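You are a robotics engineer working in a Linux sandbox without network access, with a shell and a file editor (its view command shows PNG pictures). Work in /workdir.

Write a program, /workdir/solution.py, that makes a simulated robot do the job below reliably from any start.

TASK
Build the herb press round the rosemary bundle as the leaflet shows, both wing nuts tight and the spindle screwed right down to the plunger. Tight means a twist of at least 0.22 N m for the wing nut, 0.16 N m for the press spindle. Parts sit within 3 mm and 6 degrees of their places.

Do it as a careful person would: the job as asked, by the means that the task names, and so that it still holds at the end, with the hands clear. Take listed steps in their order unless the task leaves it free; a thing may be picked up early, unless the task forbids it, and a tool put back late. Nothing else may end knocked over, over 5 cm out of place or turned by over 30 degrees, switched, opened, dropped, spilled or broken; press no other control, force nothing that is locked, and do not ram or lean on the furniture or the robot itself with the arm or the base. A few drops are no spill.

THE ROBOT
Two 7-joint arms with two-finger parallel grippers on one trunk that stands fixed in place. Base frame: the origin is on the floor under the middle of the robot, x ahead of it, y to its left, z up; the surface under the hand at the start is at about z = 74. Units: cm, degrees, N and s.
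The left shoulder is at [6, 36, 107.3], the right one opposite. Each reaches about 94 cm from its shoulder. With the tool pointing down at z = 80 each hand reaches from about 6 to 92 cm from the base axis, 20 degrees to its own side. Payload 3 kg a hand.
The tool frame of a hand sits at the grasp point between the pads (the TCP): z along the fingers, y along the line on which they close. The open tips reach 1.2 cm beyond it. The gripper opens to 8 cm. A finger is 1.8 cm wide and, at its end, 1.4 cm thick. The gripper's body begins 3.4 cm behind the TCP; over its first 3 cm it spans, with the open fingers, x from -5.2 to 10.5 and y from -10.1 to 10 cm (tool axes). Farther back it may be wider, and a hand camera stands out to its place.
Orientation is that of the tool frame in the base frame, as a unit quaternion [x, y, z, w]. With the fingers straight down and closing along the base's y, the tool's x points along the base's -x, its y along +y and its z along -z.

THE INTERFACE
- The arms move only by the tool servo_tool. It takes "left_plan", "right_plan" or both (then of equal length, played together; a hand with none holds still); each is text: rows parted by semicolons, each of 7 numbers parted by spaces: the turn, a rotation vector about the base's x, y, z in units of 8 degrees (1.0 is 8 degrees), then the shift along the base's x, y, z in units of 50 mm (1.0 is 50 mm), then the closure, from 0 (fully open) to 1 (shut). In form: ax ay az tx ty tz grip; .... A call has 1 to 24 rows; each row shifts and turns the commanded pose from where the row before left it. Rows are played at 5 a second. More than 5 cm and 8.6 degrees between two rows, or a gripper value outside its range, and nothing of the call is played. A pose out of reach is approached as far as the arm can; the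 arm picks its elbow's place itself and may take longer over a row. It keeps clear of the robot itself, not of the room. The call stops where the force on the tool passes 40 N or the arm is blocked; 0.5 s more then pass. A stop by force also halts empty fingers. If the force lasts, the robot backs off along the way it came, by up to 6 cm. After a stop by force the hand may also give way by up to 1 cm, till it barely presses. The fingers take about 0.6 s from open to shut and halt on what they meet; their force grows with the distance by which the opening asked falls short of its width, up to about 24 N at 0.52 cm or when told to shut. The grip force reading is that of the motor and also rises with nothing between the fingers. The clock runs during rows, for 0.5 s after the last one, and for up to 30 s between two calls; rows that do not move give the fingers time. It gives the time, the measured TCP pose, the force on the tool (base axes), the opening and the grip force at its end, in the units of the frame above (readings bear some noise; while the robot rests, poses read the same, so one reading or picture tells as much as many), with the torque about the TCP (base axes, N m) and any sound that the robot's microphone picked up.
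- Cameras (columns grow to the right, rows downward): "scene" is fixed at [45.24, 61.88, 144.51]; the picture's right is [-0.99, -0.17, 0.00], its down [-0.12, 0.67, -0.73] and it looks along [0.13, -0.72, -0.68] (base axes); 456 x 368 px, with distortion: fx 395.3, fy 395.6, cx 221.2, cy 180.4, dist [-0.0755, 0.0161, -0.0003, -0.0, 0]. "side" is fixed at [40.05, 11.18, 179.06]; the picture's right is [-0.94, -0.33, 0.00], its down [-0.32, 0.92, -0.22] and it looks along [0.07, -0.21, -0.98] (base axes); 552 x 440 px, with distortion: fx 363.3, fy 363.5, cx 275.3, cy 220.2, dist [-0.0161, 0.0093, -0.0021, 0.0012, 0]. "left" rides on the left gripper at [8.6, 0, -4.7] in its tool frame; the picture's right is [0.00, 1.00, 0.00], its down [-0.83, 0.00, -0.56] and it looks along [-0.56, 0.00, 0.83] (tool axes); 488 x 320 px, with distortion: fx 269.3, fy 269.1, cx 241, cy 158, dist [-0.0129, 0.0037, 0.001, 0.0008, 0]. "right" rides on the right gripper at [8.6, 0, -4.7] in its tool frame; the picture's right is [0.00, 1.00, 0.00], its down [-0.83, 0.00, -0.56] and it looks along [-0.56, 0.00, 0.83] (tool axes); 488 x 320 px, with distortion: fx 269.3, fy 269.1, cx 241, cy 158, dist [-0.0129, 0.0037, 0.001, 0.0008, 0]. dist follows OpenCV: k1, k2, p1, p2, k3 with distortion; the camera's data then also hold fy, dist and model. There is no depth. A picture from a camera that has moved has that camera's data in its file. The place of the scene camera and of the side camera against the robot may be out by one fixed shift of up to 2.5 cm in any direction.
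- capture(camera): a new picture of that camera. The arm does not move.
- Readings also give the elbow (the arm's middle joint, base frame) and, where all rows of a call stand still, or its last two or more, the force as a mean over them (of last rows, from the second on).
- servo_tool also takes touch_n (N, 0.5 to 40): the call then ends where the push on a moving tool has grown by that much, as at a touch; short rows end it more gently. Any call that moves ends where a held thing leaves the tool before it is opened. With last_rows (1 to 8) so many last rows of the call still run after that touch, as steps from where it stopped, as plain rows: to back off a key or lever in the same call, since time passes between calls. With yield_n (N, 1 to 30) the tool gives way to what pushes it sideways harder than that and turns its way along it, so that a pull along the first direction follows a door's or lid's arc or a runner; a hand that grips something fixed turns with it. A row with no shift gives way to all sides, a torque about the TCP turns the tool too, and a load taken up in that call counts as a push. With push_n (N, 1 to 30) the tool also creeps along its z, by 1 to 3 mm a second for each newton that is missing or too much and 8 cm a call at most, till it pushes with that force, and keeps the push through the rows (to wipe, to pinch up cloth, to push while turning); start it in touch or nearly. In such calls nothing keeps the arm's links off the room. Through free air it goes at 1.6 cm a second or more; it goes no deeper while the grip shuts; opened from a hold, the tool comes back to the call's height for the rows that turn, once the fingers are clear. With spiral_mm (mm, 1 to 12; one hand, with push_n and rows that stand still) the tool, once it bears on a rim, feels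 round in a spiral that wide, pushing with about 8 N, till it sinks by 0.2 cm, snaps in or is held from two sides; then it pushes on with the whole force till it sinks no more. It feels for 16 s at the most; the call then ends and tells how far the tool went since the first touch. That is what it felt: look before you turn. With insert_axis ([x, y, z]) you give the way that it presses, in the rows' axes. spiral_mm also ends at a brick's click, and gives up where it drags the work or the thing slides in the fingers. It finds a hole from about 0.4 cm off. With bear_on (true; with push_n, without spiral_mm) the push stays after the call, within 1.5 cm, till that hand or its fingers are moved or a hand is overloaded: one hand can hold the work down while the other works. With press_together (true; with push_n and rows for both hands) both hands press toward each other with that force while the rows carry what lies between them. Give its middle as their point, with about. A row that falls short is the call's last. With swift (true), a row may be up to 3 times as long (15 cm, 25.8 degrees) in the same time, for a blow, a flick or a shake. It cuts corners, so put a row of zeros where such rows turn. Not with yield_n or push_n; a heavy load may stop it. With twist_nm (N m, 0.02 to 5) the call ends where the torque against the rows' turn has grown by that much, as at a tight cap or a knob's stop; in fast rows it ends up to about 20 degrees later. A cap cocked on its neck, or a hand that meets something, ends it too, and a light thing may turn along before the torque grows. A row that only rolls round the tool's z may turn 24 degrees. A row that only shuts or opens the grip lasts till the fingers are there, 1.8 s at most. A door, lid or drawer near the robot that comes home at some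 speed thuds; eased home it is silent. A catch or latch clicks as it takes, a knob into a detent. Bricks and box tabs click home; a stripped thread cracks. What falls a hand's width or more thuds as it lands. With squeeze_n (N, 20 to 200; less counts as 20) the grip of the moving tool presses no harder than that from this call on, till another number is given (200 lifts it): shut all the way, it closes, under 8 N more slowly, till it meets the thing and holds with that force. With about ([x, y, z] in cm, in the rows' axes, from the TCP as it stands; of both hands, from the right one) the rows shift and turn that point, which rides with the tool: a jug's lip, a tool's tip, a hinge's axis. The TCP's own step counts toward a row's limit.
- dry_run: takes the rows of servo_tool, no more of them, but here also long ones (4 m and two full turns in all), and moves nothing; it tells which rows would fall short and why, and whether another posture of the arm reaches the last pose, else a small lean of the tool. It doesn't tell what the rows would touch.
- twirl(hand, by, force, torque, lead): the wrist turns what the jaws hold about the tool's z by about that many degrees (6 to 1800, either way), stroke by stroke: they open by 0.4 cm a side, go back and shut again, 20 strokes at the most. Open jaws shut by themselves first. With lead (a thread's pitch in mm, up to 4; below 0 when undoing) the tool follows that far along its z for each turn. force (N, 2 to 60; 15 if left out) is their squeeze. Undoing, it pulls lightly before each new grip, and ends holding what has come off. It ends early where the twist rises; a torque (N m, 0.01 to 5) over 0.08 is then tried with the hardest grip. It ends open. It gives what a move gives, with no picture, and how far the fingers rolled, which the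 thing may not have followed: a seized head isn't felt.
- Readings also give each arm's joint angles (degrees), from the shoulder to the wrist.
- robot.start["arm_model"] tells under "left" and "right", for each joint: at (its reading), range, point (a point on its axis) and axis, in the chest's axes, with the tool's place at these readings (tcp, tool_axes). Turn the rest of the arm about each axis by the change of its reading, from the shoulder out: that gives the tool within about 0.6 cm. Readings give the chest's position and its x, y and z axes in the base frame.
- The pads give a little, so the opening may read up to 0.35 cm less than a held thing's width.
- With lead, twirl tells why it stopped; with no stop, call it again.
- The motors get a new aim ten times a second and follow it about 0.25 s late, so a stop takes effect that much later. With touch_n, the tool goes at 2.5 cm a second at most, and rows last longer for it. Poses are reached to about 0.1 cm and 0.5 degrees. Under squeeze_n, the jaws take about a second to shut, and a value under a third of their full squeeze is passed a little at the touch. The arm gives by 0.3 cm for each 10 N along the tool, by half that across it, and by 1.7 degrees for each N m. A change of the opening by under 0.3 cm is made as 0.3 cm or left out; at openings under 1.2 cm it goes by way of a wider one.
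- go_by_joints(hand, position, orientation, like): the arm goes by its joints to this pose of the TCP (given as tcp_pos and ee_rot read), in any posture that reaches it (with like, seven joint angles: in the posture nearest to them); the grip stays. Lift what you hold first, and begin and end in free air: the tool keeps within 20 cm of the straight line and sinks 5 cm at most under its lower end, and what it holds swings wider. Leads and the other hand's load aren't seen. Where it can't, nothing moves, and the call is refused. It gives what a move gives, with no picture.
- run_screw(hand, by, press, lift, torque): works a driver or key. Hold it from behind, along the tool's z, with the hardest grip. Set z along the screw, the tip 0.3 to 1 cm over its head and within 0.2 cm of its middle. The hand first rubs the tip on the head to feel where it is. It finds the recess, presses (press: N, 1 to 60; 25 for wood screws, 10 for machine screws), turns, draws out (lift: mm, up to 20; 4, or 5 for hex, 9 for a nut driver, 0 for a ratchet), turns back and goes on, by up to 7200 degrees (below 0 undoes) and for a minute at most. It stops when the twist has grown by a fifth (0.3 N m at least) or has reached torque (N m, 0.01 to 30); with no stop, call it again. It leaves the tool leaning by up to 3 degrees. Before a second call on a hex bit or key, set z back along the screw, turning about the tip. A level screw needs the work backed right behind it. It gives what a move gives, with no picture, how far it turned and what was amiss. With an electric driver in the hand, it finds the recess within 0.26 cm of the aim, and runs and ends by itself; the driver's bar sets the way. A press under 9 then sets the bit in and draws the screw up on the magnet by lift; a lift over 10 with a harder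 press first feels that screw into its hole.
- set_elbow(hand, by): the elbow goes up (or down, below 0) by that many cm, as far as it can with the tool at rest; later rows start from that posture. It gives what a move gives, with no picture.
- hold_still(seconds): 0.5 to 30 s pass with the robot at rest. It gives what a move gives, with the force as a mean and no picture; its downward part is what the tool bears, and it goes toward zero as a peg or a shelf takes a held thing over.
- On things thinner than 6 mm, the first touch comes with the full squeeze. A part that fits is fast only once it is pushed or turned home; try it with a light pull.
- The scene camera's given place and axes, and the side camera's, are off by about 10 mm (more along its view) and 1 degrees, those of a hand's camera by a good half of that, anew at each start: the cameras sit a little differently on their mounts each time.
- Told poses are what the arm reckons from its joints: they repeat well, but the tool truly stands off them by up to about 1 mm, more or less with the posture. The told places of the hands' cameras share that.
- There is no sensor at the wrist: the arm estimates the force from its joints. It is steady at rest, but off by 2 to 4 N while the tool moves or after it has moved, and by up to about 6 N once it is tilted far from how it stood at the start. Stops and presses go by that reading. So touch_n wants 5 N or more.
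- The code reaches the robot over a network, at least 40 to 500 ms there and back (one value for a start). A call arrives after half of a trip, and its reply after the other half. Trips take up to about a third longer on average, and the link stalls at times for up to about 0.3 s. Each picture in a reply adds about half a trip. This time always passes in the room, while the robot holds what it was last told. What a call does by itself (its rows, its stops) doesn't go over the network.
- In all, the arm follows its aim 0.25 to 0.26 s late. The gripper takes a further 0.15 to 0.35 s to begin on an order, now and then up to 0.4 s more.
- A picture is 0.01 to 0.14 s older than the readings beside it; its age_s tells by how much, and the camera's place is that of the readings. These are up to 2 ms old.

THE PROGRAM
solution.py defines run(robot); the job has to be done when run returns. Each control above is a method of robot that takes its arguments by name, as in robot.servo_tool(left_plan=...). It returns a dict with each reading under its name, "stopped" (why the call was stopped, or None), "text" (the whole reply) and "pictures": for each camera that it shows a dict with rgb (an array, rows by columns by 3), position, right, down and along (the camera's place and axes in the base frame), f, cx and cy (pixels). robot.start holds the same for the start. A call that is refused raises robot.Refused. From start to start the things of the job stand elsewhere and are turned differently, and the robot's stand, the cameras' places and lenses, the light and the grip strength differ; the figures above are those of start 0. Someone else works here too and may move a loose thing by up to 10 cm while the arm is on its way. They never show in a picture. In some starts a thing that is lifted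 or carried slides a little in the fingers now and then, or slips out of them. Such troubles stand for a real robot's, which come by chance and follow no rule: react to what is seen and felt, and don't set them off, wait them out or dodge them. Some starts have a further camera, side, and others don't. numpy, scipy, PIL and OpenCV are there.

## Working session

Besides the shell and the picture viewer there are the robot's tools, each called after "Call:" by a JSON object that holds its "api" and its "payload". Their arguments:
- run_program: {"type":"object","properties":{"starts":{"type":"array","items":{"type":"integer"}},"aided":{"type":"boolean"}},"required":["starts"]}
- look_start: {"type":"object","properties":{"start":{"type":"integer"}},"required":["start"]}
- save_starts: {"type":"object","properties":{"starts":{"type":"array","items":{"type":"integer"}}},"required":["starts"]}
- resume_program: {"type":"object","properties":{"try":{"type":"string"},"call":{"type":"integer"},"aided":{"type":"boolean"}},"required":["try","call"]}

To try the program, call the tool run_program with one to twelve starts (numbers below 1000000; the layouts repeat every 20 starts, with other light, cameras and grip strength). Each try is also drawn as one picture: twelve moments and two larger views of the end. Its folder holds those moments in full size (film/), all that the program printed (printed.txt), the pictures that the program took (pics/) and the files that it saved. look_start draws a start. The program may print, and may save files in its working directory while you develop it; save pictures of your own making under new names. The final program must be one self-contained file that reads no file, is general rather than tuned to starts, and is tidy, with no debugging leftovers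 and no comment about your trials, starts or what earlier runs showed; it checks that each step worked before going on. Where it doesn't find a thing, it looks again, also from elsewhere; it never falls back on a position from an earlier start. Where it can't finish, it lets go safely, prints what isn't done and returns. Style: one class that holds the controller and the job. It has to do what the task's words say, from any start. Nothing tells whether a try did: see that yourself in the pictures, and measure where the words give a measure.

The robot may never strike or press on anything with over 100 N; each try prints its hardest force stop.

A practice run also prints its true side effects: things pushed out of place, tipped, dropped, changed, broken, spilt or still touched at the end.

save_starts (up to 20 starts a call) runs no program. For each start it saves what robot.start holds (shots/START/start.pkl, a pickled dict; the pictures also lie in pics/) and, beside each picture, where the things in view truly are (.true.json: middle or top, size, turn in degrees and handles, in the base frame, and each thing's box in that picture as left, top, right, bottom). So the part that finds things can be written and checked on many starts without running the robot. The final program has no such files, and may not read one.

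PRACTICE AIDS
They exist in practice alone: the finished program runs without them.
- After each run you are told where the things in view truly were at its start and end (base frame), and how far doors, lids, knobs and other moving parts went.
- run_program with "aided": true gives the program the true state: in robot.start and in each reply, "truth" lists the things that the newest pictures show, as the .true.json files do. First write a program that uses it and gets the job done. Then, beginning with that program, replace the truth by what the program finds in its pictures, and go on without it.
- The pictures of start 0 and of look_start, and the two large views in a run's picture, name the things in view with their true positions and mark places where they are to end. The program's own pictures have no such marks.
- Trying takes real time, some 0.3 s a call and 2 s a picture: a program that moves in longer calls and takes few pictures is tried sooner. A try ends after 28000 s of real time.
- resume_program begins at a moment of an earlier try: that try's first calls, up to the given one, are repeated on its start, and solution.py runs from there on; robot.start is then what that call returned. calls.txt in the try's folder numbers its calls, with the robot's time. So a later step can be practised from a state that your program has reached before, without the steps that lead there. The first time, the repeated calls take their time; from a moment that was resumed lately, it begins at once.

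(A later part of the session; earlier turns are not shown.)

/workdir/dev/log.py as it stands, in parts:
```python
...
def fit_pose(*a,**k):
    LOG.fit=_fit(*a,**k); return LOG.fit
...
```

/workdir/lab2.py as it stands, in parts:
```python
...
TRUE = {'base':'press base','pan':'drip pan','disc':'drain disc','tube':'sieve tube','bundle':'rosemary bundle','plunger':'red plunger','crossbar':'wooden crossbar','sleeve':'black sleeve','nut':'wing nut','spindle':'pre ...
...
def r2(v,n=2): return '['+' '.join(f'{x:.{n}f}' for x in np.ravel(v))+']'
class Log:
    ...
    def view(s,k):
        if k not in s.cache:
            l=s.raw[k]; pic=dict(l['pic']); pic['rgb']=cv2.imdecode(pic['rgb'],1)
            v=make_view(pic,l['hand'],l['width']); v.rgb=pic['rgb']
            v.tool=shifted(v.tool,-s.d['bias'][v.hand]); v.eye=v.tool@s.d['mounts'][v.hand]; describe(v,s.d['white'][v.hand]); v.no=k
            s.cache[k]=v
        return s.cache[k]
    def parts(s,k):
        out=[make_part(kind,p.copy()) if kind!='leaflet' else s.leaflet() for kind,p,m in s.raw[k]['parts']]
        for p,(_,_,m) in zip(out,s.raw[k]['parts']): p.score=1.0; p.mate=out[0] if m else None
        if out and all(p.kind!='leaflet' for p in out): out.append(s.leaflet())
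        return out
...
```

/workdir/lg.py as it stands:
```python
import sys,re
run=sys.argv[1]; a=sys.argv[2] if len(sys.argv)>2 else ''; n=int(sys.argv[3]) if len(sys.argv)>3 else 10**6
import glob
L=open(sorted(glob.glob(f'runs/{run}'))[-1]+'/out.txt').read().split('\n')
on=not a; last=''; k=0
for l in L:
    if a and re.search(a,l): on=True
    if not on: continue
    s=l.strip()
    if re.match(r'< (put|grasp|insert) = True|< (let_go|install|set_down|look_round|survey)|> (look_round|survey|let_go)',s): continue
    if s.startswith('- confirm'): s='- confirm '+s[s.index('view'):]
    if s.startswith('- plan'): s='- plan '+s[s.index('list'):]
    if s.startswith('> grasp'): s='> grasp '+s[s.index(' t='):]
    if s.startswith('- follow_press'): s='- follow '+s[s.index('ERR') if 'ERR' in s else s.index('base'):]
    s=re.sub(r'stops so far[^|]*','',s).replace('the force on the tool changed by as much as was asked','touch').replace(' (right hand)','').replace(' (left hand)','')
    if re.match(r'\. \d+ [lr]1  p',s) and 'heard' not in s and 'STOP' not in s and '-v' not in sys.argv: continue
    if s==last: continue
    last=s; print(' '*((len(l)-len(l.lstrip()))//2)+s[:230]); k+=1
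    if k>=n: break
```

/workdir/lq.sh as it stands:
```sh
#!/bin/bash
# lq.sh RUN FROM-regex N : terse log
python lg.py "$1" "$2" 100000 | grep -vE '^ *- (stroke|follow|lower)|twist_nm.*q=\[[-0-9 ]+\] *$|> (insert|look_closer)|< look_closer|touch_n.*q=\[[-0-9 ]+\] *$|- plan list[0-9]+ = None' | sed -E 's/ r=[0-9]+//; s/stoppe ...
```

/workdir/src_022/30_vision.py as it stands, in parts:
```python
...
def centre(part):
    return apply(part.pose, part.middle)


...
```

```bash
cd /workdir && cat > t61.py <<'E'
from lab2 import *
for run,groups in (('025_start254',[(50,51,52),(54,55,56)]),('022_start231',[(35,36,37),(39,40,41),(43,44,45),(47,48,49)])):
    L=Log(run)
    for g in groups:
        ps=L.parts(g[-1]); vs=[L.view(k) for k in g]; out=[]; T={t['name']:t for k in g for t in L.raw[k]['truth']}
        for kind in ('base','pan','disc','tube','bundle'):
            q=next(p for p in ps if p.kind==kind); before=centre(q)
            sh=fit_pose(q,vs,(0.15,0.15,1e-3,1e-3,1e-3,1),[p for p in ps if p is not q])
            out.append(f"{kind} {r2((before-T[TRUE[kind]]['centre'])[:2])}>{r2((centre(q)-T[TRUE[kind]]['centre'])[:2])} {sh:.2f}")
        print(run,[L.raw[k]['n'] for k in g],' '.join(out))
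E
python t61.py; ./lq.sh 025_start240 'install nut.*t=66' 40 250 | head -44
```

```text
025_start254 [175, 177, 179] base [-0.05 0.07]>[0.00 0.07] 0.72 pan [0.05 0.07]>[0.03 0.04] 0.83 disc [0.05 0.07]>[-0.02 0.01] 0.77 tube [0.15 0.17]>[-0.02 0.08] 0.79 bundle [0.03 0.11]>[0.05 0.05] 0.78
025_start254 [190, 192, 194] base [-0.04 0.05]>[-0.00 0.07] 0.73 pan [0.06 0.05]>[0.02 0.05] 0.84 disc [0.06 0.05]>[-0.03 0.03] 0.76 tube [-0.02 0.19]>[-0.06 0.07] 0.79 bundle [-0.15 0.05]>[-0.01 0.02] 0.78
022_start231 [114, 116, 118] base [0.07 0.08]>[0.04 0.03] 0.73 pan [0.07 -0.02]>[0.05 -0.01] 0.78 disc [-0.03 -0.12]>[-0.02 -0.05] 0.73 tube [-0.03 -0.12]>[-0.03 0.04] 0.68 bundle [0.02 -0.01]>[0.04 -0.00] 0.74
022_start231 [130, 132, 134] base [0.05 0.06]>[0.04 0.02] 0.74 pan [0.05 -0.04]>[0.04 -0.00] 0.77 disc [-0.05 -0.14]>[-0.02 -0.04] 0.74 tube [-0.05 -0.14]>[-0.03 0.04] 0.69 bundle [0.02 0.01]>[0.03 0.00] 0.74
022_start231 [145, 147, 149] base [0.04 0.05]>[0.05 0.03] 0.74 pan [0.04 -0.05]>[0.05 0.02] 0.78 disc [0.04 -0.15]>[0.03 -0.01] 0.71 tube [0.04 -0.25]>[-0.01 -0.03] 0.68 bundle [0.12 0.01]>[0.05 0.01] 0.75
022_start231 [160, 162, 164] base [0.05 0.06]>[0.06 0.05] 0.74 pan [-0.05 -0.04]>[-0.01 0.04] 0.77 disc [-0.05 -0.14]>[0.02 0.01] 0.74 tube [-0.15 -0.14]>[-0.03 0.06] 0.69 bundle [-0.05 0.01]>[0.04 0.02] 0.75
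> install nut [61.21 -33.80 75.59] tilt 91.4 sc 0.79 ERR [0.31 0.10 -0.01] ttilt 90 yaw -163/-163 on base [7.8 0.0 14.8] t=669.3 n=332
 > find nut [61.21 -33.80 75.59] tilt 91.4 sc 0.79 ERR [0.31 0.10 -0.01] ttilt 90 yaw -163/-163 t=669.3 n=332
 < find = True nut [60.96 -33.88 75.58] tilt 90.5 sc 1.00 ERR [0.06 0.02 -0.02] ttilt 90 yaw -163/-163
 - plan list27 = way(r [60.9 -33.6 76.0] lean 0 roll -121 str 47 glean 90 at [0.0 0.0 1.4] cost 3.1)
 > grasp  t=687.6 n=341
  - confirm view75 = True nut [60.96 -33.88 75.58] tilt 90.6 sc 1.00 ERR [0.06 0.02 -0.02] ttilt 90 yaw -163/-163 rate 0.9
  . 346 r1 {'squeeze_n': 200} p=[60.85, -33.54, 76.07] F=[0.3, -1.7, -0.8] M=-0.01 w=3.77 g=34.5 q=[-1 125 -0 22 76]  
 - measure_load view76 = True nut [60.94 -33.87 81.72] tilt 89.0 sc 1.00 ERR [-0.06 0.13 0.02] ttilt 90 yaw -162/-161 held [-1.39 0.05 0.34] ax [1.00 -0.03 -0.03] 1.07 []
 > put on right board [-10.0 0.5 0.8] t=706.9 n=348
 < put = False
 > set_down on base [7.8 0.0 14.8] t=706.9 n=348
  > put on right board [8.7 3.7 4.3] t=706.9 n=348
  < put = False
  > put on right board [8.7 2.3 4.3] t=706.9 n=348
  < put = False
  > put on right board [7.3 2.3 4.3] t=706.9 n=348
  < put = False
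  > put on right board [7.3 3.7 4.3] t=706.9 n=348
  < put = False
  > put on right board [-10.0 0.5 0.8] t=706.9 n=348
   - measure_load view77 = True nut [60.42 -35.00 78.42] tilt 89.9 sc 1.00 ERR [0.02 0.00 0.02] ttilt 91 yaw -27/-26 held [-1.39 0.05 0.34] ax [1.00 -0.03 -0.03] 1.18 []
   - confirm view78 = True nut [60.58 -35.16 75.64] tilt 90.0 sc 1.00 ERR [-0.02 0.04 0.04] ttilt 90 yaw -28/-25 rate 1.01
 - plan list45 = way(r [60.4 -35.4 76.3] lean 20 roll 29 str 45 glean 70 at [0.0 0.0 1.4] cost 2.4)
 > grasp  t=725.7 n=360
  - confirm view79 = True nut [60.57 -35.20 75.64] tilt 90.0 sc 1.00 ERR [-0.03 -0.00 0.04] ttilt 90 yaw -29/-25 rate 1.09
  . 365 r1 {'squeeze_n': 200} p=[60.41, -35.53, 76.3] F=[1.4, 0.9, -1.0] M=0.1 w=3.72 g=33.8 q=[30 131 6 10 -78]  
 - measure_load view80 = True nut [60.55 -35.24 81.67] tilt 89.8 sc 1.00 ERR [0.05 -0.04 0.07] ttilt 90 yaw -28/-26 held [-1.10 -0.00 1.07] ax [0.94 0.00 -0.34] 1.16 []
 > put on right board [8.7 3.7 4.3] t=740.0 n=367
  MISSED view81 spindle [76.86 -45.12 75.95] tilt 68.0 sc 0.00 ERR [-2.24 -0.32 -0.05] ttilt 68 yaw -75/79
  - measure_load view81 = True nut [65.08 -53.70 82.16] tilt 0.3 sc 1.00 ERR [-0.02 -0.10 0.06] ttilt 2 yaw 154/150 held [-1.10 -0.00 1.07] ax [0.94 0.00 -0.34] 1.08 [0.05]
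  - confirm view82 = True nut [65.18 -53.57 79.38] tilt 0.0 sc 1.00 ERR [-0.02 -0.07 -0.02] ttilt 0 yaw 150/150 rate 1.09
 > find spindle [76.86 -45.12 75.95] tilt 68.0 sc 0.00 ERR [-2.24 -0.32 -0.05] ttilt 68 yaw -75/79 t=760.8 n=379
 < find = True spindle [79.08 -44.77 75.97] tilt 68.0 sc 1.00 ERR [-0.02 0.03 -0.03] ttilt 68 yaw -75/79
 - plan list48 = way(r [65.2 -53.6 79.8] lean 0 roll -58 str 53 glean 0 at [0.0 0.0 1.6] cost 0.4)
 > grasp  t=773.4 n=387
  - confirm view86 = True nut [65.17 -53.55 79.38] tilt 0.0 sc 1.00 ERR [-0.03 -0.05 -0.02] ttilt 0 yaw 150/150 rate 1.1
  . 392 r1 {'squeeze_n': 200} p=[65.18, -53.52, 79.92] F=[-0.1, -0.7, 0.2] M=0.08 w=1.61 g=33.9 q=[6 111 -6 34 18]  
 - measure_load view87 = True nut [65.16 -53.53 85.42] tilt 0.4 sc 1.00 ERR [-0.04 -0.03 0.02] ttilt 0 yaw 150/150 held [0.00 0.00 1.55] ax [0.00 -0.00 -1.00] 1.06 [0.9]
 > put on base [7.8 0.0 14.8] t=789.6 n=394
  - measure_load view88 = True nut [68.16 -5.19 92.55] tilt 0.4 sc 1.00 ERR [0.06 0.01 0.05] ttilt 1 yaw -61/-60 held [0.00 0.00 1.55] ax [0.00 -0.00 -1.00] 1.12 []
```

```bash
cd /workdir && for r in 243 246 254 259; do echo == $r; python lg.py 025_start$r 'install spindle' 400 | grep -E -A22 '> put on crossbar' | grep -vE 'follow|stroke|twist_nm|look_' | sed -E 's/ r=[0-9]+//; s/stopped in row [0-9]+( \(right hand\))?: //; s/; the commanded pose.*//; s/ x \[[^]]*\]//; s/q=\[[-0-9 ]+\]//' | cut -c1-240 | head -34; done
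```

```text
== 243
 > put on crossbar [0.0 0.0 1.6] t=836.0 n=467
  - measure_load view88 = True spindle [67.41 0.03 94.97] tilt 0.3 sc 0.89 ERR [0.01 -0.07 0.07] ttilt 1 yaw -143/-22 held [-4.44 0.00 1.69] ax [0.97 -0.00 -0.26] 1.11 []
  > insert right [67.73 -0.47 92.93] on crossbar [0.0 0.0 1.6] [0.00 0.00 0.00] t=844.7 n=473
   . 474 r5 {'touch_n': 8} p=[67.71, -0.4, 93.8] F=[0.1, -1.7, -0.1] M=-0.32 w=1.06 g=28.8 
    . 475 r9 {'touch_n': 6} p=[67.82, -0.39, 93.09] F=[3.7, -0.3, -0.2] M=-0.43 w=1.06 g=27.9  STOP touch;
   - lower right 92.53 = None left 0.56
    . 476 r5 {'touch_n': 10} p=[67.68, -0.44, 93.94] F=[-0.3, -0.4, -2.1] M=-0.6 w=1.06 g=28.3 
   - is_fast right = False
   . 477 r3 {'push_n': 8, 'spiral_mm': 4, 'insert_axis': [0, 0, -1]} p=[67.82, -0.41, 93.09] F=[1.4, 1.0, -0.6] M=-0.43 w=1.06 g=28.2  STOP the right tool went since the first touch: [-0.01, 0.0, -0.01] | stopped in
    . 478 r5 {'touch_n': 10} p=[67.85, -0.48, 94.03] F=[0.6, -1.9, -1.1] M=-0.42 w=1.06 g=27.6 
   - is_fast right = False
  < insert = False
  - measure_load view89 = True spindle [67.54 -0.05 94.98] tilt 0.3 sc 0.89 ERR [0.04 -0.05 0.18] ttilt 0 yaw -144/-21 held [-4.44 0.00 1.69] ax [0.97 -0.00 -0.26] 1.12 []
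  - confirm view89 = False crossbar [67.51 -0.01 87.50] tilt 0.0 sc 1.00 ERR [-0.09 -0.11 -0.00] ttilt 0 yaw 157/-23 rate 0.23
  > insert right [67.72 -0.45 92.93] on crossbar [0.0 0.0 1.6] [0.00 0.00 0.00] t=863.2 n=483
   . 484 r5 {'touch_n': 8} p=[67.65, -0.43, 93.71] F=[0.4, -1.3, 0.2] M=-0.56 w=1.06 g=28.1 
    . 485 r9 {'touch_n': 6} p=[67.82, -0.38, 93.18] F=[3.2, 1.3, -0.6] M=-0.64 w=1.06 g=27.5  STOP touch;
   - lower right 92.53 = None left 0.65
    . 486 r6 {'touch_n': 6} p=[67.82, -0.38, 93.18] F=[2.8, 1.0, -0.4] M=-0.64 w=1.06 g=28.2  STOP touch;
   - lower right 92.53 = None left 0.65
    . 487 r5 {'touch_n': 10} p=[67.66, -0.41, 94.06] F=[-0.2, -0.2, -1.4] M=-0.64 w=1.06 g=28.0 
== 246
 > put on crossbar [0.0 0.0 1.6] t=920.7 n=528
  - measure_load view118 = True spindle [72.04 -2.26 95.00] tilt 0.4 sc 1.00 ERR [0.14 -0.06 -0.00] ttilt 0 yaw 34/-149 held [-0.06 -0.02 7.88] ax [0.01 0.00 -1.00] 1.07 []
  > insert right [71.94 -2.37 96.07] on crossbar [0.0 0.0 1.6] [0.00 0.00 0.00] t=926.0 n=532
   . 533 r5 {'touch_n': 8} p=[71.88, -2.39, 96.87] F=[0.2, -0.7, 2.0] M=-0.15 w=4.53 g=23.7 
    . 534 r9 {'touch_n': 6} p=[71.91, -2.34, 96.1] F=[-0.5, -0.5, 1.6] M=0.0 w=4.53 g=23.8  STOP touch;
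   - lower right 95.67 = None left 0.43
    . 535 r5 {'touch_n': 10} p=[71.91, -2.41, 96.96] F=[-0.5, -0.2, -0.8] M=-0.13 w=4.53 g=23.6 
   - is_fast right = False
   . 536 r3 {'push_n': 8, 'spiral_mm': 4, 'insert_axis': [0, 0, -1]} p=[71.91, -2.35, 96.1] F=[3.5, 0.2, 0.6] M=-0.16 w=4.53 g=23.8  STOP the right tool went since the first touch: [-0.01, 0.0, 0.0] | stopped in ro
    . 537 r5 {'touch_n': 10} p=[71.86, -2.38, 96.99] F=[0.8, -0.3, -0.7] M=-0.25 w=4.53 g=23.5 
   - is_fast right = False
  < insert = False
  - measure_load view119 = True spindle [71.91 -2.41 94.98] tilt 0.3 sc 1.00 ERR [0.11 -0.11 0.08] ttilt 1 yaw 78/-105 held [-0.06 -0.02 7.88] ax [0.01 0.00 -1.00] 0.95 []
  - confirm view119 = True crossbar [72.00 -2.34 87.49] tilt 0.0 sc 1.00 ERR [0.20 -0.14 -0.01] ttilt 0 yaw 108/108 rate 1.17
  > insert right [71.98 -2.35 96.07] on crossbar [0.0 0.0 1.6] [0.00 0.00 0.00] t=943.2 n=542
   . 543 r5 {'touch_n': 8} p=[72.0, -2.33, 96.88] F=[-1.2, 0.3, 0.3] M=-0.14 w=4.5 g=23.6 
    . 544 r9 {'touch_n': 6} p=[71.94, -2.36, 96.1] F=[-4.3, -1.7, 1.8] M=-0.11 w=4.5 g=23.3  STOP touch;
   - lower right 95.67 = None left 0.43
    . 545 r5 {'touch_n': 10} p=[72.0, -2.38, 96.99] F=[0.2, -0.1, -1.1] M=-0.14 w=4.5 g=24.0 
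   - is_fast right = False
   . 546 r3 {'push_n': 8, 'spiral_mm': 4, 'insert_axis': [0, 0, -1]} p=[71.92, -2.38, 96.12] F=[0.2, 0.1, 1.0] M=-0.12 w=4.5 g=23.5  STOP the right tool went since the first touch: [-0.01, -0.01, 0.0] | stopped in
== 254
 > put on crossbar [0.0 0.0 1.6] t=1192.3 n=628
  - measure_load view143 = True spindle [62.40 -2.63 94.98] tilt 0.3 sc 1.00 ERR [0.00 0.07 0.08] ttilt 1 yaw 86/88 held [-4.44 0.00 1.69] ax [0.97 0.00 -0.26] 1.14 []
  > insert right [61.98 -2.31 92.93] on crossbar [0.0 0.0 1.6] [0.00 0.00 0.00] t=1199.0 n=633
   . 634 r5 {'touch_n': 8} p=[62.0, -2.3, 93.74] F=[1.1, -1.1, -1.6] M=0.06 w=1.06 g=38.9 
    . 635 r9 {'touch_n': 6} p=[62.02, -2.33, 93.02] F=[1.5, -2.0, -0.8] M=0.05 w=1.06 g=38.9  STOP touch;
   - lower right 92.53 = None left 0.49
    . 636 r5 {'touch_n': 10} p=[62.06, -2.35, 93.91] F=[1.2, -2.4, -2.5] M=-0.05 w=1.06 g=38.9 
   - is_fast right = False
   . 637 r3 {'push_n': 8, 'spiral_mm': 4, 'insert_axis': [0, 0, -1]} p=[62.01, -2.32, 93.01] F=[0.7, -0.9, -1.9] M=-0.03 w=1.06 g=39.2  STOP the right tool went since the first touch: [0.0, 0.0, 0.0] | stopped in 
    . 638 r5 {'touch_n': 10} p=[62.04, -2.35, 93.92] F=[-0.2, -1.8, -1.8] M=-0.08 w=1.06 g=38.9 
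   - is_fast right = False
  < insert = False
  - measure_load view144 = True spindle [62.39 -2.60 95.00] tilt 0.3 sc 1.00 ERR [-0.01 0.10 0.10] ttilt 0 yaw 86/91 held [-4.44 0.00 1.69] ax [0.97 0.00 -0.26] 1.14 []
  - confirm view144 = True crossbar [62.30 -2.59 87.50] tilt 0.0 sc 1.00 ERR [-0.10 0.11 0.00] ttilt 0 yaw 102/-79 rate 1.05
  > insert right [61.92 -2.29 92.93] on crossbar [0.0 0.0 1.6] [0.00 0.00 0.00] t=1216.3 n=643
   . 644 r5 {'touch_n': 8} p=[61.91, -2.33, 93.78] F=[0.4, -3.2, -1.2] M=0.03 w=1.06 g=39.3 
    . 645 r9 {'touch_n': 6} p=[61.94, -2.31, 93.18] F=[0.3, -2.5, -0.7] M=0.04 w=1.06 g=39.4  STOP touch;
   - lower right 92.53 = None left 0.65
    . 646 r5 {'touch_n': 10} p=[61.93, -2.34, 94.15] F=[0.1, -3.0, -2.0] M=-0.08 w=1.06 g=38.9 
   - is_fast right = False
   . 647 r3 {'push_n': 8, 'spiral_mm': 4, 'insert_axis': [0, 0, -1]} p=[61.97, -2.3, 93.04] F=[-0.2, -1.9, 1.0] M=-0.25 w=1.06 g=39.2  STOP the right tool went since the first touch: [0.0, 0.01, -0.01] | stopped i
== 259
 > put on crossbar [0.0 0.0 1.6] t=1048.5 n=565
  - measure_load view126 = True spindle [62.96 8.09 95.05] tilt 0.2 sc 0.83 ERR [-0.04 0.09 0.05] ttilt 2 yaw -131/-72 held [-4.44 0.00 1.69] ax [0.97 0.00 -0.26] 1.14 []
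  > insert right [63.15 7.65 92.91] on crossbar [0.0 0.0 1.6] [0.00 0.00 0.00] t=1058.2 n=571
   . 572 r5 {'touch_n': 8} p=[63.16, 7.6, 93.66] F=[-1.9, 0.7, -0.9] M=-0.44 w=1.06 g=30.7 
    . 573 r9 {'touch_n': 6} p=[63.18, 7.74, 92.91] F=[2.1, 3.4, -1.9] M=-0.27 w=1.06 g=31.3  STOP touch;
   - lower right 92.51 = None left 0.40
    . 574 r5 {'touch_n': 10} p=[63.13, 7.61, 93.85] F=[0.7, 0.8, -1.5] M=-0.27 w=1.06 g=30.7 
   - is_fast right = False
   . 575 r3 {'push_n': 8, 'spiral_mm': 4, 'insert_axis': [0, 0, -1]} p=[63.2, 7.74, 92.93] F=[-2.2, 0.3, 0.2] M=-0.57 w=1.06 g=30.9  STOP the right tool went since the first touch: [0.01, 0.01, 0.0] | stopped in row 
    . 576 r5 {'touch_n': 10} p=[63.23, 7.74, 93.82] F=[-0.7, 0.3, -1.8] M=-0.43 w=1.06 g=31.3 
   - is_fast right = False
  < insert = False
  - measure_load view127 = True spindle [62.93 8.11 94.92] tilt 0.2 sc 0.83 ERR [-0.07 0.11 0.02] ttilt 0 yaw -131/-74 held [-4.44 0.00 1.69] ax [0.97 0.00 -0.26] 1.14 []
  - confirm view127 = True crossbar [62.87 8.00 87.48] tilt 0.0 sc 1.00 ERR [-0.13 -0.10 -0.02] ttilt 0 yaw -12/168 rate 1.26
  > insert right [63.12 7.59 92.91] on crossbar [0.0 0.0 1.6] [0.00 0.00 0.00] t=1073.4 n=581
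   . 582 r5 {'touch_n': 8} p=[63.12, 7.56, 93.75] F=[-0.9, -1.0, -1.4] M=-0.5 w=1.06 g=30.4 
    . 583 r9 {'touch_n': 6} p=[63.16, 7.72, 93.04] F=[-0.5, -0.8, -1.5] M=-0.36 w=1.07 g=31.0  STOP touch;
   - lower right 92.51 = None left 0.53
    . 584 r5 {'touch_n': 10} p=[63.14, 7.55, 94.07] F=[-0.1, 0.5, -2.5] M=-0.41 w=1.07 g=31.5 
   - is_fast right = False
   . 585 r3 {'push_n': 8, 'spiral_mm': 4, 'insert_axis': [0, 0, -1]} p=[63.18, 7.71, 93.02] F=[0.4, 1.1, 7.4] M=-0.57 w=1.06 g=30.7   the right tool went since the first touch: [-0.02, -0.02, -0.01]
```

```bash
cd /workdir && for d in runs/0{1[5-9],2[0-2]}_*; do [ -f $d/out.txt ] && grep -A12 push_n $d/out.txt | grep -E 'push_n|confirm spindle' | sed -E 's/.*(went since the first touch: [^]]*\]).*(it sank|gives up|slid|felt).*/\1 \2/; s/.*(went since the first touch: [^]]*\]).*/\1/; s/.*view[0-9]+ = (True|False) spindle \[[^]]*\] (tilt [0-9.]+).*(ERR.*)/\1 \3/' | sed 's/went since the first touch: //' | tr '\n' ' ' | sed "s|^|${d:5} |; s/$/\n/" ; done | cut -c1-200; for r in 243 246 254 259; do grep -A14 'put on crossbar \[0.0 0.0 1.6' runs/025_start$r/out.txt >/dev/null; python lg.py 025_start$r 'install spindle' 400 | grep -E 'is_fast|measure_load|touch_n.: 6' | sed -E 's/ x \[[^]]*\]//; s/q=\[[-0-9 ]+\]//; s/held.*//; s/STOP.*//' | tail -5| cut -c1-150; done
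```

```text
016_start0 [-0.24, 0.01, 0.0] [0.18, 0.0, -7.95] 
016_start2 [0.0, -0.04, -0.01] 
016_start5 [0.18, 0.12, -7.82] [-0.18, -0.01, 0.01] [-0.07, 0.05, -0.03] [-0.06, 0.11, 0.0] [-0.03, 0.02, -0.06] [0.03, -0.17, 0.0] [-0.1, 0.01, -0.09] 
019_start5002 [-0.13, 0.51, -0.11] [-0.14, 0.35, -0.14] [-0.37, 0.45, -0.12] [0.24, 0.32, -0.24] True ERR [-0.08 0.17 -0.18] ttilt 0 yaw -8/112 rate 0.91 
019_start5011 [0.0, -0.38, -0.1] [-0.3, 0.0, -0.1] [-0.23, -0.49, -0.47] [0.16, -0.22, -0.19] True ERR [-0.16 0.13 -0.11] ttilt 0 yaw 75/15 rate 0.89 
021_start200 [0.0, 0.0, 0.0] True ERR [0.05 -0.14 -0.00] ttilt 0 yaw -137/-17 rate 1.11 True ERR [0.02 -0.09 -0.00] ttilt 0 yaw -137/-17 rate 1.03 
021_start201 [0.01, 0.0, -0.01] True ERR [0.04 0.10 -0.00] ttilt 0 yaw 51/51 rate 1.14 True ERR [0.04 0.03 -0.00] ttilt 0 yaw 51/51 rate 1.12 
021_start203 [-0.01, 0.0, 0.0] True ERR [0.06 -0.04 -0.02] ttilt 0 yaw -146/-25 rate 1.06 True ERR [0.03 -0.04 -0.02] ttilt 0 yaw -146/-25 rate 1.01 
021_start208 [0.05, -0.01, -0.02] True ERR [-0.05 0.09 0.00] ttilt 0 yaw -8/52 rate 1.03 True ERR [-0.01 0.02 0.00] ttilt 0 yaw -8/52 rate 1.04 
021_start210 [0.0, -0.01, -0.03] True ERR [-0.04 0.02 -0.00] ttilt 0 yaw -26/153 rate 1.02 True ERR [-0.02 -0.04 -0.00] ttilt 0 yaw -27/153 rate 1.06 
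021_start214 [-0.01, 0.0, -0.01] True ERR [0.02 0.05 -0.00] ttilt 0 yaw 56/56 rate 1.05 True ERR [0.01 -0.05 -0.00] ttilt 0 yaw 56/56 rate 1.09 
022_start205 [0.0, 0.0, -0.01] True ERR [-0.02 0.05 0.00] ttilt 0 yaw 38/98 rate 1.08 True ERR [0.03 0.01 0.00] ttilt 0 yaw 38/98 rate 1.09 
022_start207 [0.01, 0.01, 0.0] True ERR [0.01 -0.09 0.00] ttilt 0 yaw -163/-103 rate 1.1 True ERR [-0.05 0.03 0.00] ttilt 0 yaw -163/-103 rate 1.07 
022_start209 [0.0, 0.0, 0.0] True ERR [0.05 0.02 -0.01] ttilt 0 yaw 40/101 rate 1.1 True ERR [0.06 -0.09 -0.01] ttilt 0 yaw 40/101 rate 1.03 
022_start215 [-0.01, -0.02, -0.01] True ERR [0.02 -0.11 -0.01] ttilt 0 yaw 70/129 rate 1.08 True ERR [-0.01 -0.20 -0.01] ttilt 0 yaw 69/129 rate 1.03 
022_start222 [-0.01, -0.01, 0.0] True ERR [-0.04 0.10 -0.01] ttilt 0 yaw 83/143 rate 1.03 True ERR [0.03 0.00 -0.01] ttilt 0 yaw 83/143 rate 1.05 
022_start224 [-0.01, -0.01, 0.0] True ERR [0.08 -0.04 0.00] ttilt 0 yaw -166/-166 rate 1.07 True ERR [0.09 -0.05 0.00] ttilt 0 yaw -166/-166 rate 1.06 
022_start232 [-0.01, -0.01, 0.0] True ERR [0.05 -0.07 -0.00] ttilt 0 yaw 174/-67 rate 1.07 True ERR [0.05 -0.01 -0.00] ttilt 0 yaw 174/-67 rate 1.08 
022_start233 [0.01, 0.01, -0.01] True ERR [-0.09 0.08 -0.01] ttilt 0 yaw 66/-174 rate 1.08 True ERR [-0.04 0.11 -0.01] ttilt 0 yaw 66/-174 rate 1.07 
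022_start236 [-0.01, -0.01, -0.01] True ERR [0.04 0.06 0.01] ttilt 0 yaw 33/-147 rate 1.08 True ERR [0.01 0.05 0.01] ttilt 0 yaw 33/-147 rate 1.1 
022_start237 [0.0, 0.01, 0.0] True ERR [0.03 -0.03 -0.01] ttilt 0 yaw -161/-101 rate 1.06 True ERR [0.03 0.01 -0.01] ttilt 0 yaw -161/-101 rate 1.12 
  - measure_load view89 = True spindle [67.54 -0.05 94.98] tilt 0.3 sc 0.89 ERR [0.04 -0.05 0.18] ttilt 0 yaw -144/-21 
    . 485 r9 {'touch_n': 6} p=[67.82, -0.38, 93.18] F=[3.2, 1.3, -0.6] M=-0.64 w=1.06 g=27.5  
    . 486 r6 {'touch_n': 6} p=[67.82, -0.38, 93.18] F=[2.8, 1.0, -0.4] M=-0.64 w=1.06 g=28.2  
   - is_fast right = False
   - is_fast right = True
   - is_fast right = False
  - measure_load view120 = True spindle [72.01 -2.39 95.00] tilt 0.1 sc 1.00 ERR [0.11 -0.09 0.10] ttilt 0 yaw 123/-60 
    . 554 r9 {'touch_n': 6} p=[71.98, -2.33, 96.14] F=[-1.7, -1.5, 0.6] M=-0.02 w=4.5 g=23.5  
   - is_fast right = False
   - is_fast right = True
   - is_fast right = False
  - measure_load view144 = True spindle [62.39 -2.60 95.00] tilt 0.3 sc 1.00 ERR [-0.01 0.10 0.10] ttilt 0 yaw 86/91 
    . 645 r9 {'touch_n': 6} p=[61.94, -2.31, 93.18] F=[0.3, -2.5, -0.7] M=0.04 w=1.06 g=39.4  
   - is_fast right = False
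   - is_fast right = True
   - is_fast right = False
  - measure_load view127 = True spindle [62.93 8.11 94.92] tilt 0.2 sc 0.83 ERR [-0.07 0.11 0.02] ttilt 0 yaw -131/-74 
    . 583 r9 {'touch_n': 6} p=[63.16, 7.72, 93.04] F=[-0.5, -0.8, -1.5] M=-0.36 w=1.07 g=31.0  
   - is_fast right = False
   - is_fast right = True
```

```bash
cd /workdir && ./lq.sh 025_start250 'install nut' 100 215 | grep -v elbow
```

```text
> install nut [79.02 -31.11 75.68] tilt 90.0 sc 0.79 ERR [0.12 0.19 0.08] ttilt 90 yaw -143/-142 on base [-7.8 0.0 14.8] t=471.0 n=219
 > find nut [79.02 -31.11 75.68] tilt 90.0 sc 0.79 ERR [0.12 0.19 0.08] ttilt 90 yaw -143/-142 t=471.0 n=219
    MISSED view56 spindle [85.23 -42.95 76.43] tilt 75.3 sc 0.00 ERR [0.83 1.05 0.03] ttilt 75 yaw 47/-151
 < find = True nut [78.84 -31.24 75.51] tilt 89.0 sc 1.00 ERR [-0.06 0.06 -0.09] ttilt 90 yaw -143/-142
 - plan list30 = way(r [78.6 -31.0 76.0] lean 1 roll -101 str 65 glean 90 at [0.0 0.0 1.4] cost 3.7)
 > grasp  t=487.7 n=228
  - confirm view59 = True nut [78.82 -31.25 75.52] tilt 88.7 sc 1.00 ERR [-0.08 0.05 -0.08] ttilt 90 yaw -143/-142 rate 1.01
  . 233 r1 {'squeeze_n': 200} p=[78.67, -31.0, 76.14] F=[-0.9, 3.1, 3.2] M=0.32 w=3.74 g=36.7 q=[1 77 1 47 55]
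 - measure_load view60 = True nut [78.82 -31.23 81.59] tilt 88.6 sc 1.00 ERR [-0.08 0.07 -0.01] ttilt 90 yaw -143/-142 held [-1.41 0.00 0.52] ax [1.00 0.00 -0.00] 1.14 [0.48]
 > put on right board [-10.0 0.5 0.8] t=509.0 n=235
  - measure_load view61 = True nut [76.97 -29.07 78.39] tilt 89.7 sc 1.00 ERR [-0.03 0.13 -0.01] ttilt 91 yaw -23/-22 held [-1.41 0.00 0.52] ax [1.00 0.00 -0.00] 1.29 [0.75]
  - confirm view62 = True nut [77.10 -29.27 75.64] tilt 90.0 sc 1.00 ERR [-0.10 0.03 0.04] ttilt 90 yaw -22/-22 rate 1.05
 > find spindle [85.23 -42.95 76.43] tilt 75.3 sc 0.00 ERR [0.83 1.05 0.03] ttilt 75 yaw 47/-151 t=526.1 n=245
 < find = True spindle [84.31 -43.99 76.26] tilt 74.2 sc 1.00 ERR [-0.09 0.01 -0.14] ttilt 75 yaw 47/-151
 - plan list37 = way(r [77.0 -29.6 76.3] lean 20 roll 30 str 61 glean 70 at [0.0 0.0 1.4] cost 2.3)
 > grasp  t=540.2 n=253
  - confirm view66 = True nut [77.07 -29.32 75.64] tilt 90.0 sc 1.00 ERR [-0.13 -0.02 0.04] ttilt 90 yaw -22/-22 rate 1.14
  . 258 r1 {'squeeze_n': 200} p=[76.97, -29.67, 76.25] F=[-1.0, 0.7, -0.7] M=0.21 w=0.0 g=25.6 q=[29 91 -9 31 -68] STOP the held thing left the tool
 < grasp = False
 > find nut [77.07 -29.32 75.64] tilt 90.0 sc 0.00 ERR [2.37 -2.12 0.04] ttilt 90 yaw -22/-34 t=559.7 n=260
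 < find = True nut [74.60 -27.13 75.52] tilt 89.0 sc 1.00 ERR [-0.10 0.07 -0.08] ttilt 90 yaw -34/-34
 - plan list9 = way(r [74.4 -27.4 76.3] lean 19 roll 13 str 58 glean 70 at [0.0 0.0 1.4] cost 4.5)
 > grasp  t=604.8 n=281
  - confirm view76 = True nut [74.60 -27.13 75.52] tilt 89.4 sc 1.00 ERR [-0.10 0.07 -0.08] ttilt 90 yaw -34/-34 rate 1.12
  . 286 r1 {'squeeze_n': 200} p=[74.35, -27.43, 76.24] F=[0.6, 2.1, -0.4] M=0.02 w=0.0 g=27.1 q=[11 101 19 21 -70]
 < grasp = False
 > find nut [74.60 -27.13 75.52] tilt 89.4 sc 0.00 ERR [-2.50 -0.93 -0.08] ttilt 90 yaw -34/-48 t=622.5 n=288
 < find = True nut [76.99 -26.14 75.54] tilt 89.7 sc 1.00 ERR [-0.11 0.06 -0.06] ttilt 90 yaw -48/-48
 - plan list16 = way(r [76.9 -26.2 76.0] lean 0 roll 34 str 64 glean 90 at [0.0 0.0 1.2] cost 10.8)
 > grasp  t=669.2 n=307
  - confirm view86 = True nut [77.00 -26.15 75.50] tilt 89.7 sc 1.00 ERR [-0.10 0.05 -0.10] ttilt 90 yaw -48/-48 rate 1.13
  . 312 r1 {'squeeze_n': 200} p=[76.95, -26.24, 76.05] F=[-0.6, 1.7, -0.5] M=0.27 w=1.27 g=37.0 q=[2 82 -3 43 -78]
 - measure_load view87 = True nut [76.90 -26.40 81.76] tilt 81.3 sc 1.00 ERR [0.70 -1.30 0.26] ttilt 93 yaw -37/-47 held [-0.75 -0.53 0.44] ax [0.83 0.53 -0.15] 0.54 [0.54]
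 > set_down on base [-7.8 0.0 14.8] t=685.7 n=314
  > put on right board [-10.0 -2.0 0.8] t=685.7 n=314
   - measure_load view88 = True nut [74.51 -29.27 78.60] tilt 81.1 sc 1.00 ERR [0.61 -1.27 0.30] ttilt 92 yaw -37/-47 held [-0.75 -0.53 0.44] ax [0.83 0.53 -0.15] 0.65 [0.65]
   MISSED view89 nut [74.47 -29.33 75.79] tilt 81.1 sc 0.00 ERR [0.47 -1.13 0.19] ttilt 90 yaw -37/-49
   - confirm view89 = False nut [74.47 -29.33 75.79] tilt 81.1 sc 0.00 ERR [0.47 -1.13 0.19] ttilt 90 yaw -37/-49 rate 0.27
 > find nut [74.47 -29.33 75.79] tilt 81.1 sc 0.00 ERR [0.47 -1.13 0.19] ttilt 90 yaw -37/-49 t=701.6 n=324
 < find = True nut [73.96 -28.19 75.52] tilt 89.4 sc 1.00 ERR [-0.04 0.01 -0.08] ttilt 90 yaw -50/-49
 - plan list22 = way(r [73.7 -28.4 76.3] lean 19 roll -4 str 56 glean 70 at [0.0 0.0 1.4] cost 6.5)
 > grasp  t=717.6 n=333
  - confirm view93 = True nut [73.95 -28.18 75.52] tilt 89.5 sc 1.00 ERR [-0.05 0.02 -0.08] ttilt 90 yaw -50/-49 rate 1.07
  . 338 r1 {'squeeze_n': 200} p=[73.73, -28.36, 76.36] F=[-0.6, 1.5, 0.9] M=0.07 w=0.29 g=36.9 q=[11 105 18 14 -55]
 < grasp = False
 > find nut [73.95 -28.18 75.52] tilt 89.5 sc 0.00 ERR [-2.55 -1.68 -0.38] ttilt 0 yaw -50/-141 t=734.9 n=340
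 < find = True nut [76.39 -26.47 75.78] tilt 0.0 sc 1.00 ERR [-0.11 0.03 -0.12] ttilt 0 yaw 39/-141
 - plan list11 = way(r [76.4 -26.5 76.2] lean 12 roll -70 str 67 glean 12 at [0.0 0.0 1.3] cost 3.4)
 > grasp  t=781.6 n=359
  - confirm view103 = True nut [76.39 -26.47 75.79] tilt 0.0 sc 1.00 ERR [-0.11 0.03 -0.11] ttilt 0 yaw 39/-141 rate 0.93
  . 364 r1 {'squeeze_n': 200} p=[76.34, -26.49, 76.16] F=[0.1, 1.8, 0.5] M=0.25 w=1.51 g=37.8 q=[-8 70 15 62 20]
 - measure_load view104 = True nut [76.37 -26.45 81.76] tilt 0.3 sc 1.00 ERR [0.07 0.05 -0.14] ttilt 0 yaw 39/178 held [-0.31 0.00 1.45] ax [0.21 0.00 -0.98] 0.92 [0.74]
 > set_down on base [-7.8 0.0 14.8] t=799.6 n=366
  > put on right board [-10.0 -2.0 0.8] t=799.6 n=366
   - measure_load view105 = True nut [74.80 -29.35 78.71] tilt 0.1 sc 1.00 ERR [-0.00 -0.05 -0.19] ttilt 0 yaw 23/163 held [-0.31 0.00 1.45] ax [0.21 0.00 -0.98] 0.79 [0.79]
   - confirm view106 = False nut [74.84 -29.32 75.88] tilt 0.0 sc 1.00 ERR [-0.06 -0.12 -0.02] ttilt 0 yaw 24/164 rate 0.68
 > find nut [74.84 -29.32 75.88] tilt 0.0 sc 0.00 ERR [-0.06 -0.12 -0.02] ttilt 0 yaw 24/164 t=815.0 n=376
 < find = True nut [74.80 -29.17 75.77] tilt 0.0 sc 1.00 ERR [-0.10 0.03 -0.13] ttilt 0 yaw -16/164
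 - plan list23 = way(r [74.8 -29.2 76.2] lean 0 roll -67 str 61 glean 0 at [0.0 0.0 1.6] cost 2.8)
 > grasp  t=826.4 n=384
  - confirm view110 = True nut [74.79 -29.17 75.77] tilt 0.0 sc 1.00 ERR [-0.11 0.03 -0.13] ttilt 0 yaw -16/164 rate 1.18
  . 389 r1 {'squeeze_n': 200} p=[74.79, -29.11, 76.26] F=[-1.6, 1.5, 0.1] M=0.08 w=1.61 g=37.2 q=[-10 90 12 40 15]
 - measure_load view111 = True nut [74.81 -29.16 81.78] tilt 0.2 sc 1.00 ERR [-0.09 0.04 -0.12] ttilt 0 yaw -16/164 held [0.00 0.00 1.55] ax [0.00 -0.00 -1.00] 1.22 [0.56]
 > put on base [-7.8 0.0 14.8] t=843.8 n=391
  - measure_load view112 = True nut [71.50 -18.47 92.55] tilt 0.1 sc 1.00 ERR [0.00 0.03 -0.15] ttilt 0 yaw 101/-79 held [0.00 0.00 1.55] ax [0.00 -0.00 -1.00] 1.21 []
    . 397 r9 {'touch_n': 6} p=[71.53, -18.68, 90.22] F=[-2.1, 1.0, 0.2] M=0.49 w=1.61 g=37.1 q=[9 96 -7 50 -82] STOP touch;
 > screw_down nut [71.52 -18.61 89.87] tilt 0.0 sc 1.00 ERR [-0.08 0.09 -0.03] ttilt 0 yaw 101/-79 on base [-7.8 0.0 14.8] t=856.5 n=397
   . 447 r23 {'twist_nm': 0.42000000000000004} p=[71.46, -18.72, 89.89] F=[-1.9, 3.3, -0.9] M=0.12 w=1.49 g=37.3 q=[4 97 -3 50 -37] STOP the torque grew by the amount asked; the commanded pose is now the measured on
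 < screw_down = True nut [71.52 -18.70 89.05] tilt 0.0 sc 0.00 ERR [0.02 0.10 -0.05] ttilt 0 yaw 101/-101
 > find nut [71.52 -18.70 89.05] tilt 0.0 sc 0.00 ERR [0.02 0.10 -0.05] ttilt 0 yaw 101/-101 t=997.8 n=452
 < find = True nut [71.49 -18.72 88.98] tilt 0.0 sc 1.00 ERR [-0.01 0.08 -0.12] ttilt 0 yaw 79/-101
> install nut [78.17 -35.64 75.66] tilt 91.4 sc 0.79 ERR [0.07 0.16 0.06] ttilt 90 yaw 172/175 on base [7.8 0.0 14.8] t=1009.5 n=458
 > find nut [78.17 -35.64 75.66] tilt 91.4 sc 0.79 ERR [0.07 0.16 0.06] ttilt 90 yaw 172/175 t=1009.5 n=458
 < find = True nut [78.04 -35.72 75.51] tilt 89.2 sc 1.00 ERR [-0.06 0.08 -0.09] ttilt 90 yaw 174/175
 - plan list49 = way(r [78.1 -35.4 76.0] lean 1 roll 39 str 64 glean -90 at [0.0 0.0 1.4] cost 2.1)
 > grasp  t=1029.3 n=467
  - confirm view119 = True nut [78.05 -35.72 75.51] tilt 89.6 sc 1.00 ERR [-0.05 0.08 -0.09] ttilt 90 yaw 175/175 rate 1.05
  . 472 r1 {'squeeze_n': 200} p=[78.09, -35.44, 76.03] F=[-0.9, 1.5, -0.1] M=0.4 w=3.74 g=36.3 q=[12 80 -13 45 -78]
 - measure_load view120 = True nut [78.06 -35.72 81.50] tilt 89.7 sc 1.00 ERR [-0.04 0.08 -0.10] ttilt 90 yaw 175/175 held [1.40 0.00 0.52] ax [-1.00 -0.00 -0.00] 1.13 []
 > put on right board [-5.0 0.5 0.8] t=1047.6 n=474
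  - measure_load view121 = True nut [77.28 -34.35 78.42] tilt 90.3 sc 1.00 ERR [-0.02 0.05 -0.08] ttilt 91 yaw -125/-125 held [1.40 0.00 0.52] ax [-1.00 -0.00 -0.00] 1.07 []
  - confirm view122 = True nut [77.59 -34.42 75.63] tilt 90.0 sc 1.00 ERR [0.09 0.08 0.03] ttilt 90 yaw -125/-125 rate 0.96
 - plan list44 = way(r [77.3 -34.2 76.3] lean 20 roll -90 str 59 glean 70 at [0.0 0.0 1.4] cost 2.6)
 > grasp  t=1063.0 n=486
  - confirm view123 = True nut [77.32 -34.27 75.63] tilt 90.0 sc 1.00 ERR [-0.18 0.23 0.03] ttilt 90 yaw -124/-125 rate 1.0
  . 492 r1 {'squeeze_n': 200} p=[77.05, -34.07, 76.27] F=[-0.7, 0.5, 0.6] M=0.25 w=0.29 g=37.0 q=[-20 98 5 17 40]
 < grasp = False
 > find nut [77.32 -34.27 75.63] tilt 90.0 sc 0.00 ERR [-2.88 4.83 0.03] ttilt 122 yaw -124/-164 t=1084.7 n=494
 < find = True nut [80.17 -39.02 75.47] tilt 122.2 sc 1.00 ERR [-0.03 0.08 -0.13] ttilt 122 yaw 16/-164
 - plan list20 = way(r [80.2 -39.1 76.1] lean 1 roll 43 str 66 glean 123 at [0.0 0.0 1.2] cost 5.4)
 > grasp  t=1124.0 n=513
  - confirm view133 = True nut [80.16 -39.02 75.48] tilt 122.2 sc 1.00 ERR [-0.04 0.08 -0.12] ttilt 122 yaw 16/-164 rate 1.2
  . 518 r1 {'squeeze_n': 200} p=[80.15, -39.13, 76.12] F=[-0.9, 1.4, -0.4] M=0.25 w=3.7 g=37.1 q=[9 73 -12 48 -82]
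 - measure_load view134 = True nut [80.12 -38.95 81.50] tilt 122.0 sc 1.00 ERR [0.02 0.15 -0.00] ttilt 123 yaw 16/-164 held [-0.95 0.35 -0.00] ax [0.79 -0.29 0.54] 1.18 [0.77]
 > set_down on base [7.8 0.0 14.8] t=1141.4 n=520
  > put on right board [0.0 -2.0 0.8] t=1141.4 n=520
   - measure_load view135 = True nut [74.94 -39.43 78.40] tilt 122.2 sc 1.00 ERR [0.04 0.17 -0.00] ttilt 123 yaw 16/-164 held [-0.95 0.35 -0.00] ax [0.79 -0.29 0.54] 1.19 []
   - confirm view136 = False nut [74.93 -39.35 75.57] tilt 122.2 sc 1.00 ERR [-0.07 -0.45 -0.03] ttilt 90 yaw 16/-164 rate 0.63
 > find nut [74.93 -39.35 75.57] tilt 122.2 sc 0.00 ERR [-0.07 -0.45 -0.03] ttilt 90 yaw 16/-164 t=1158.5 n=530
```

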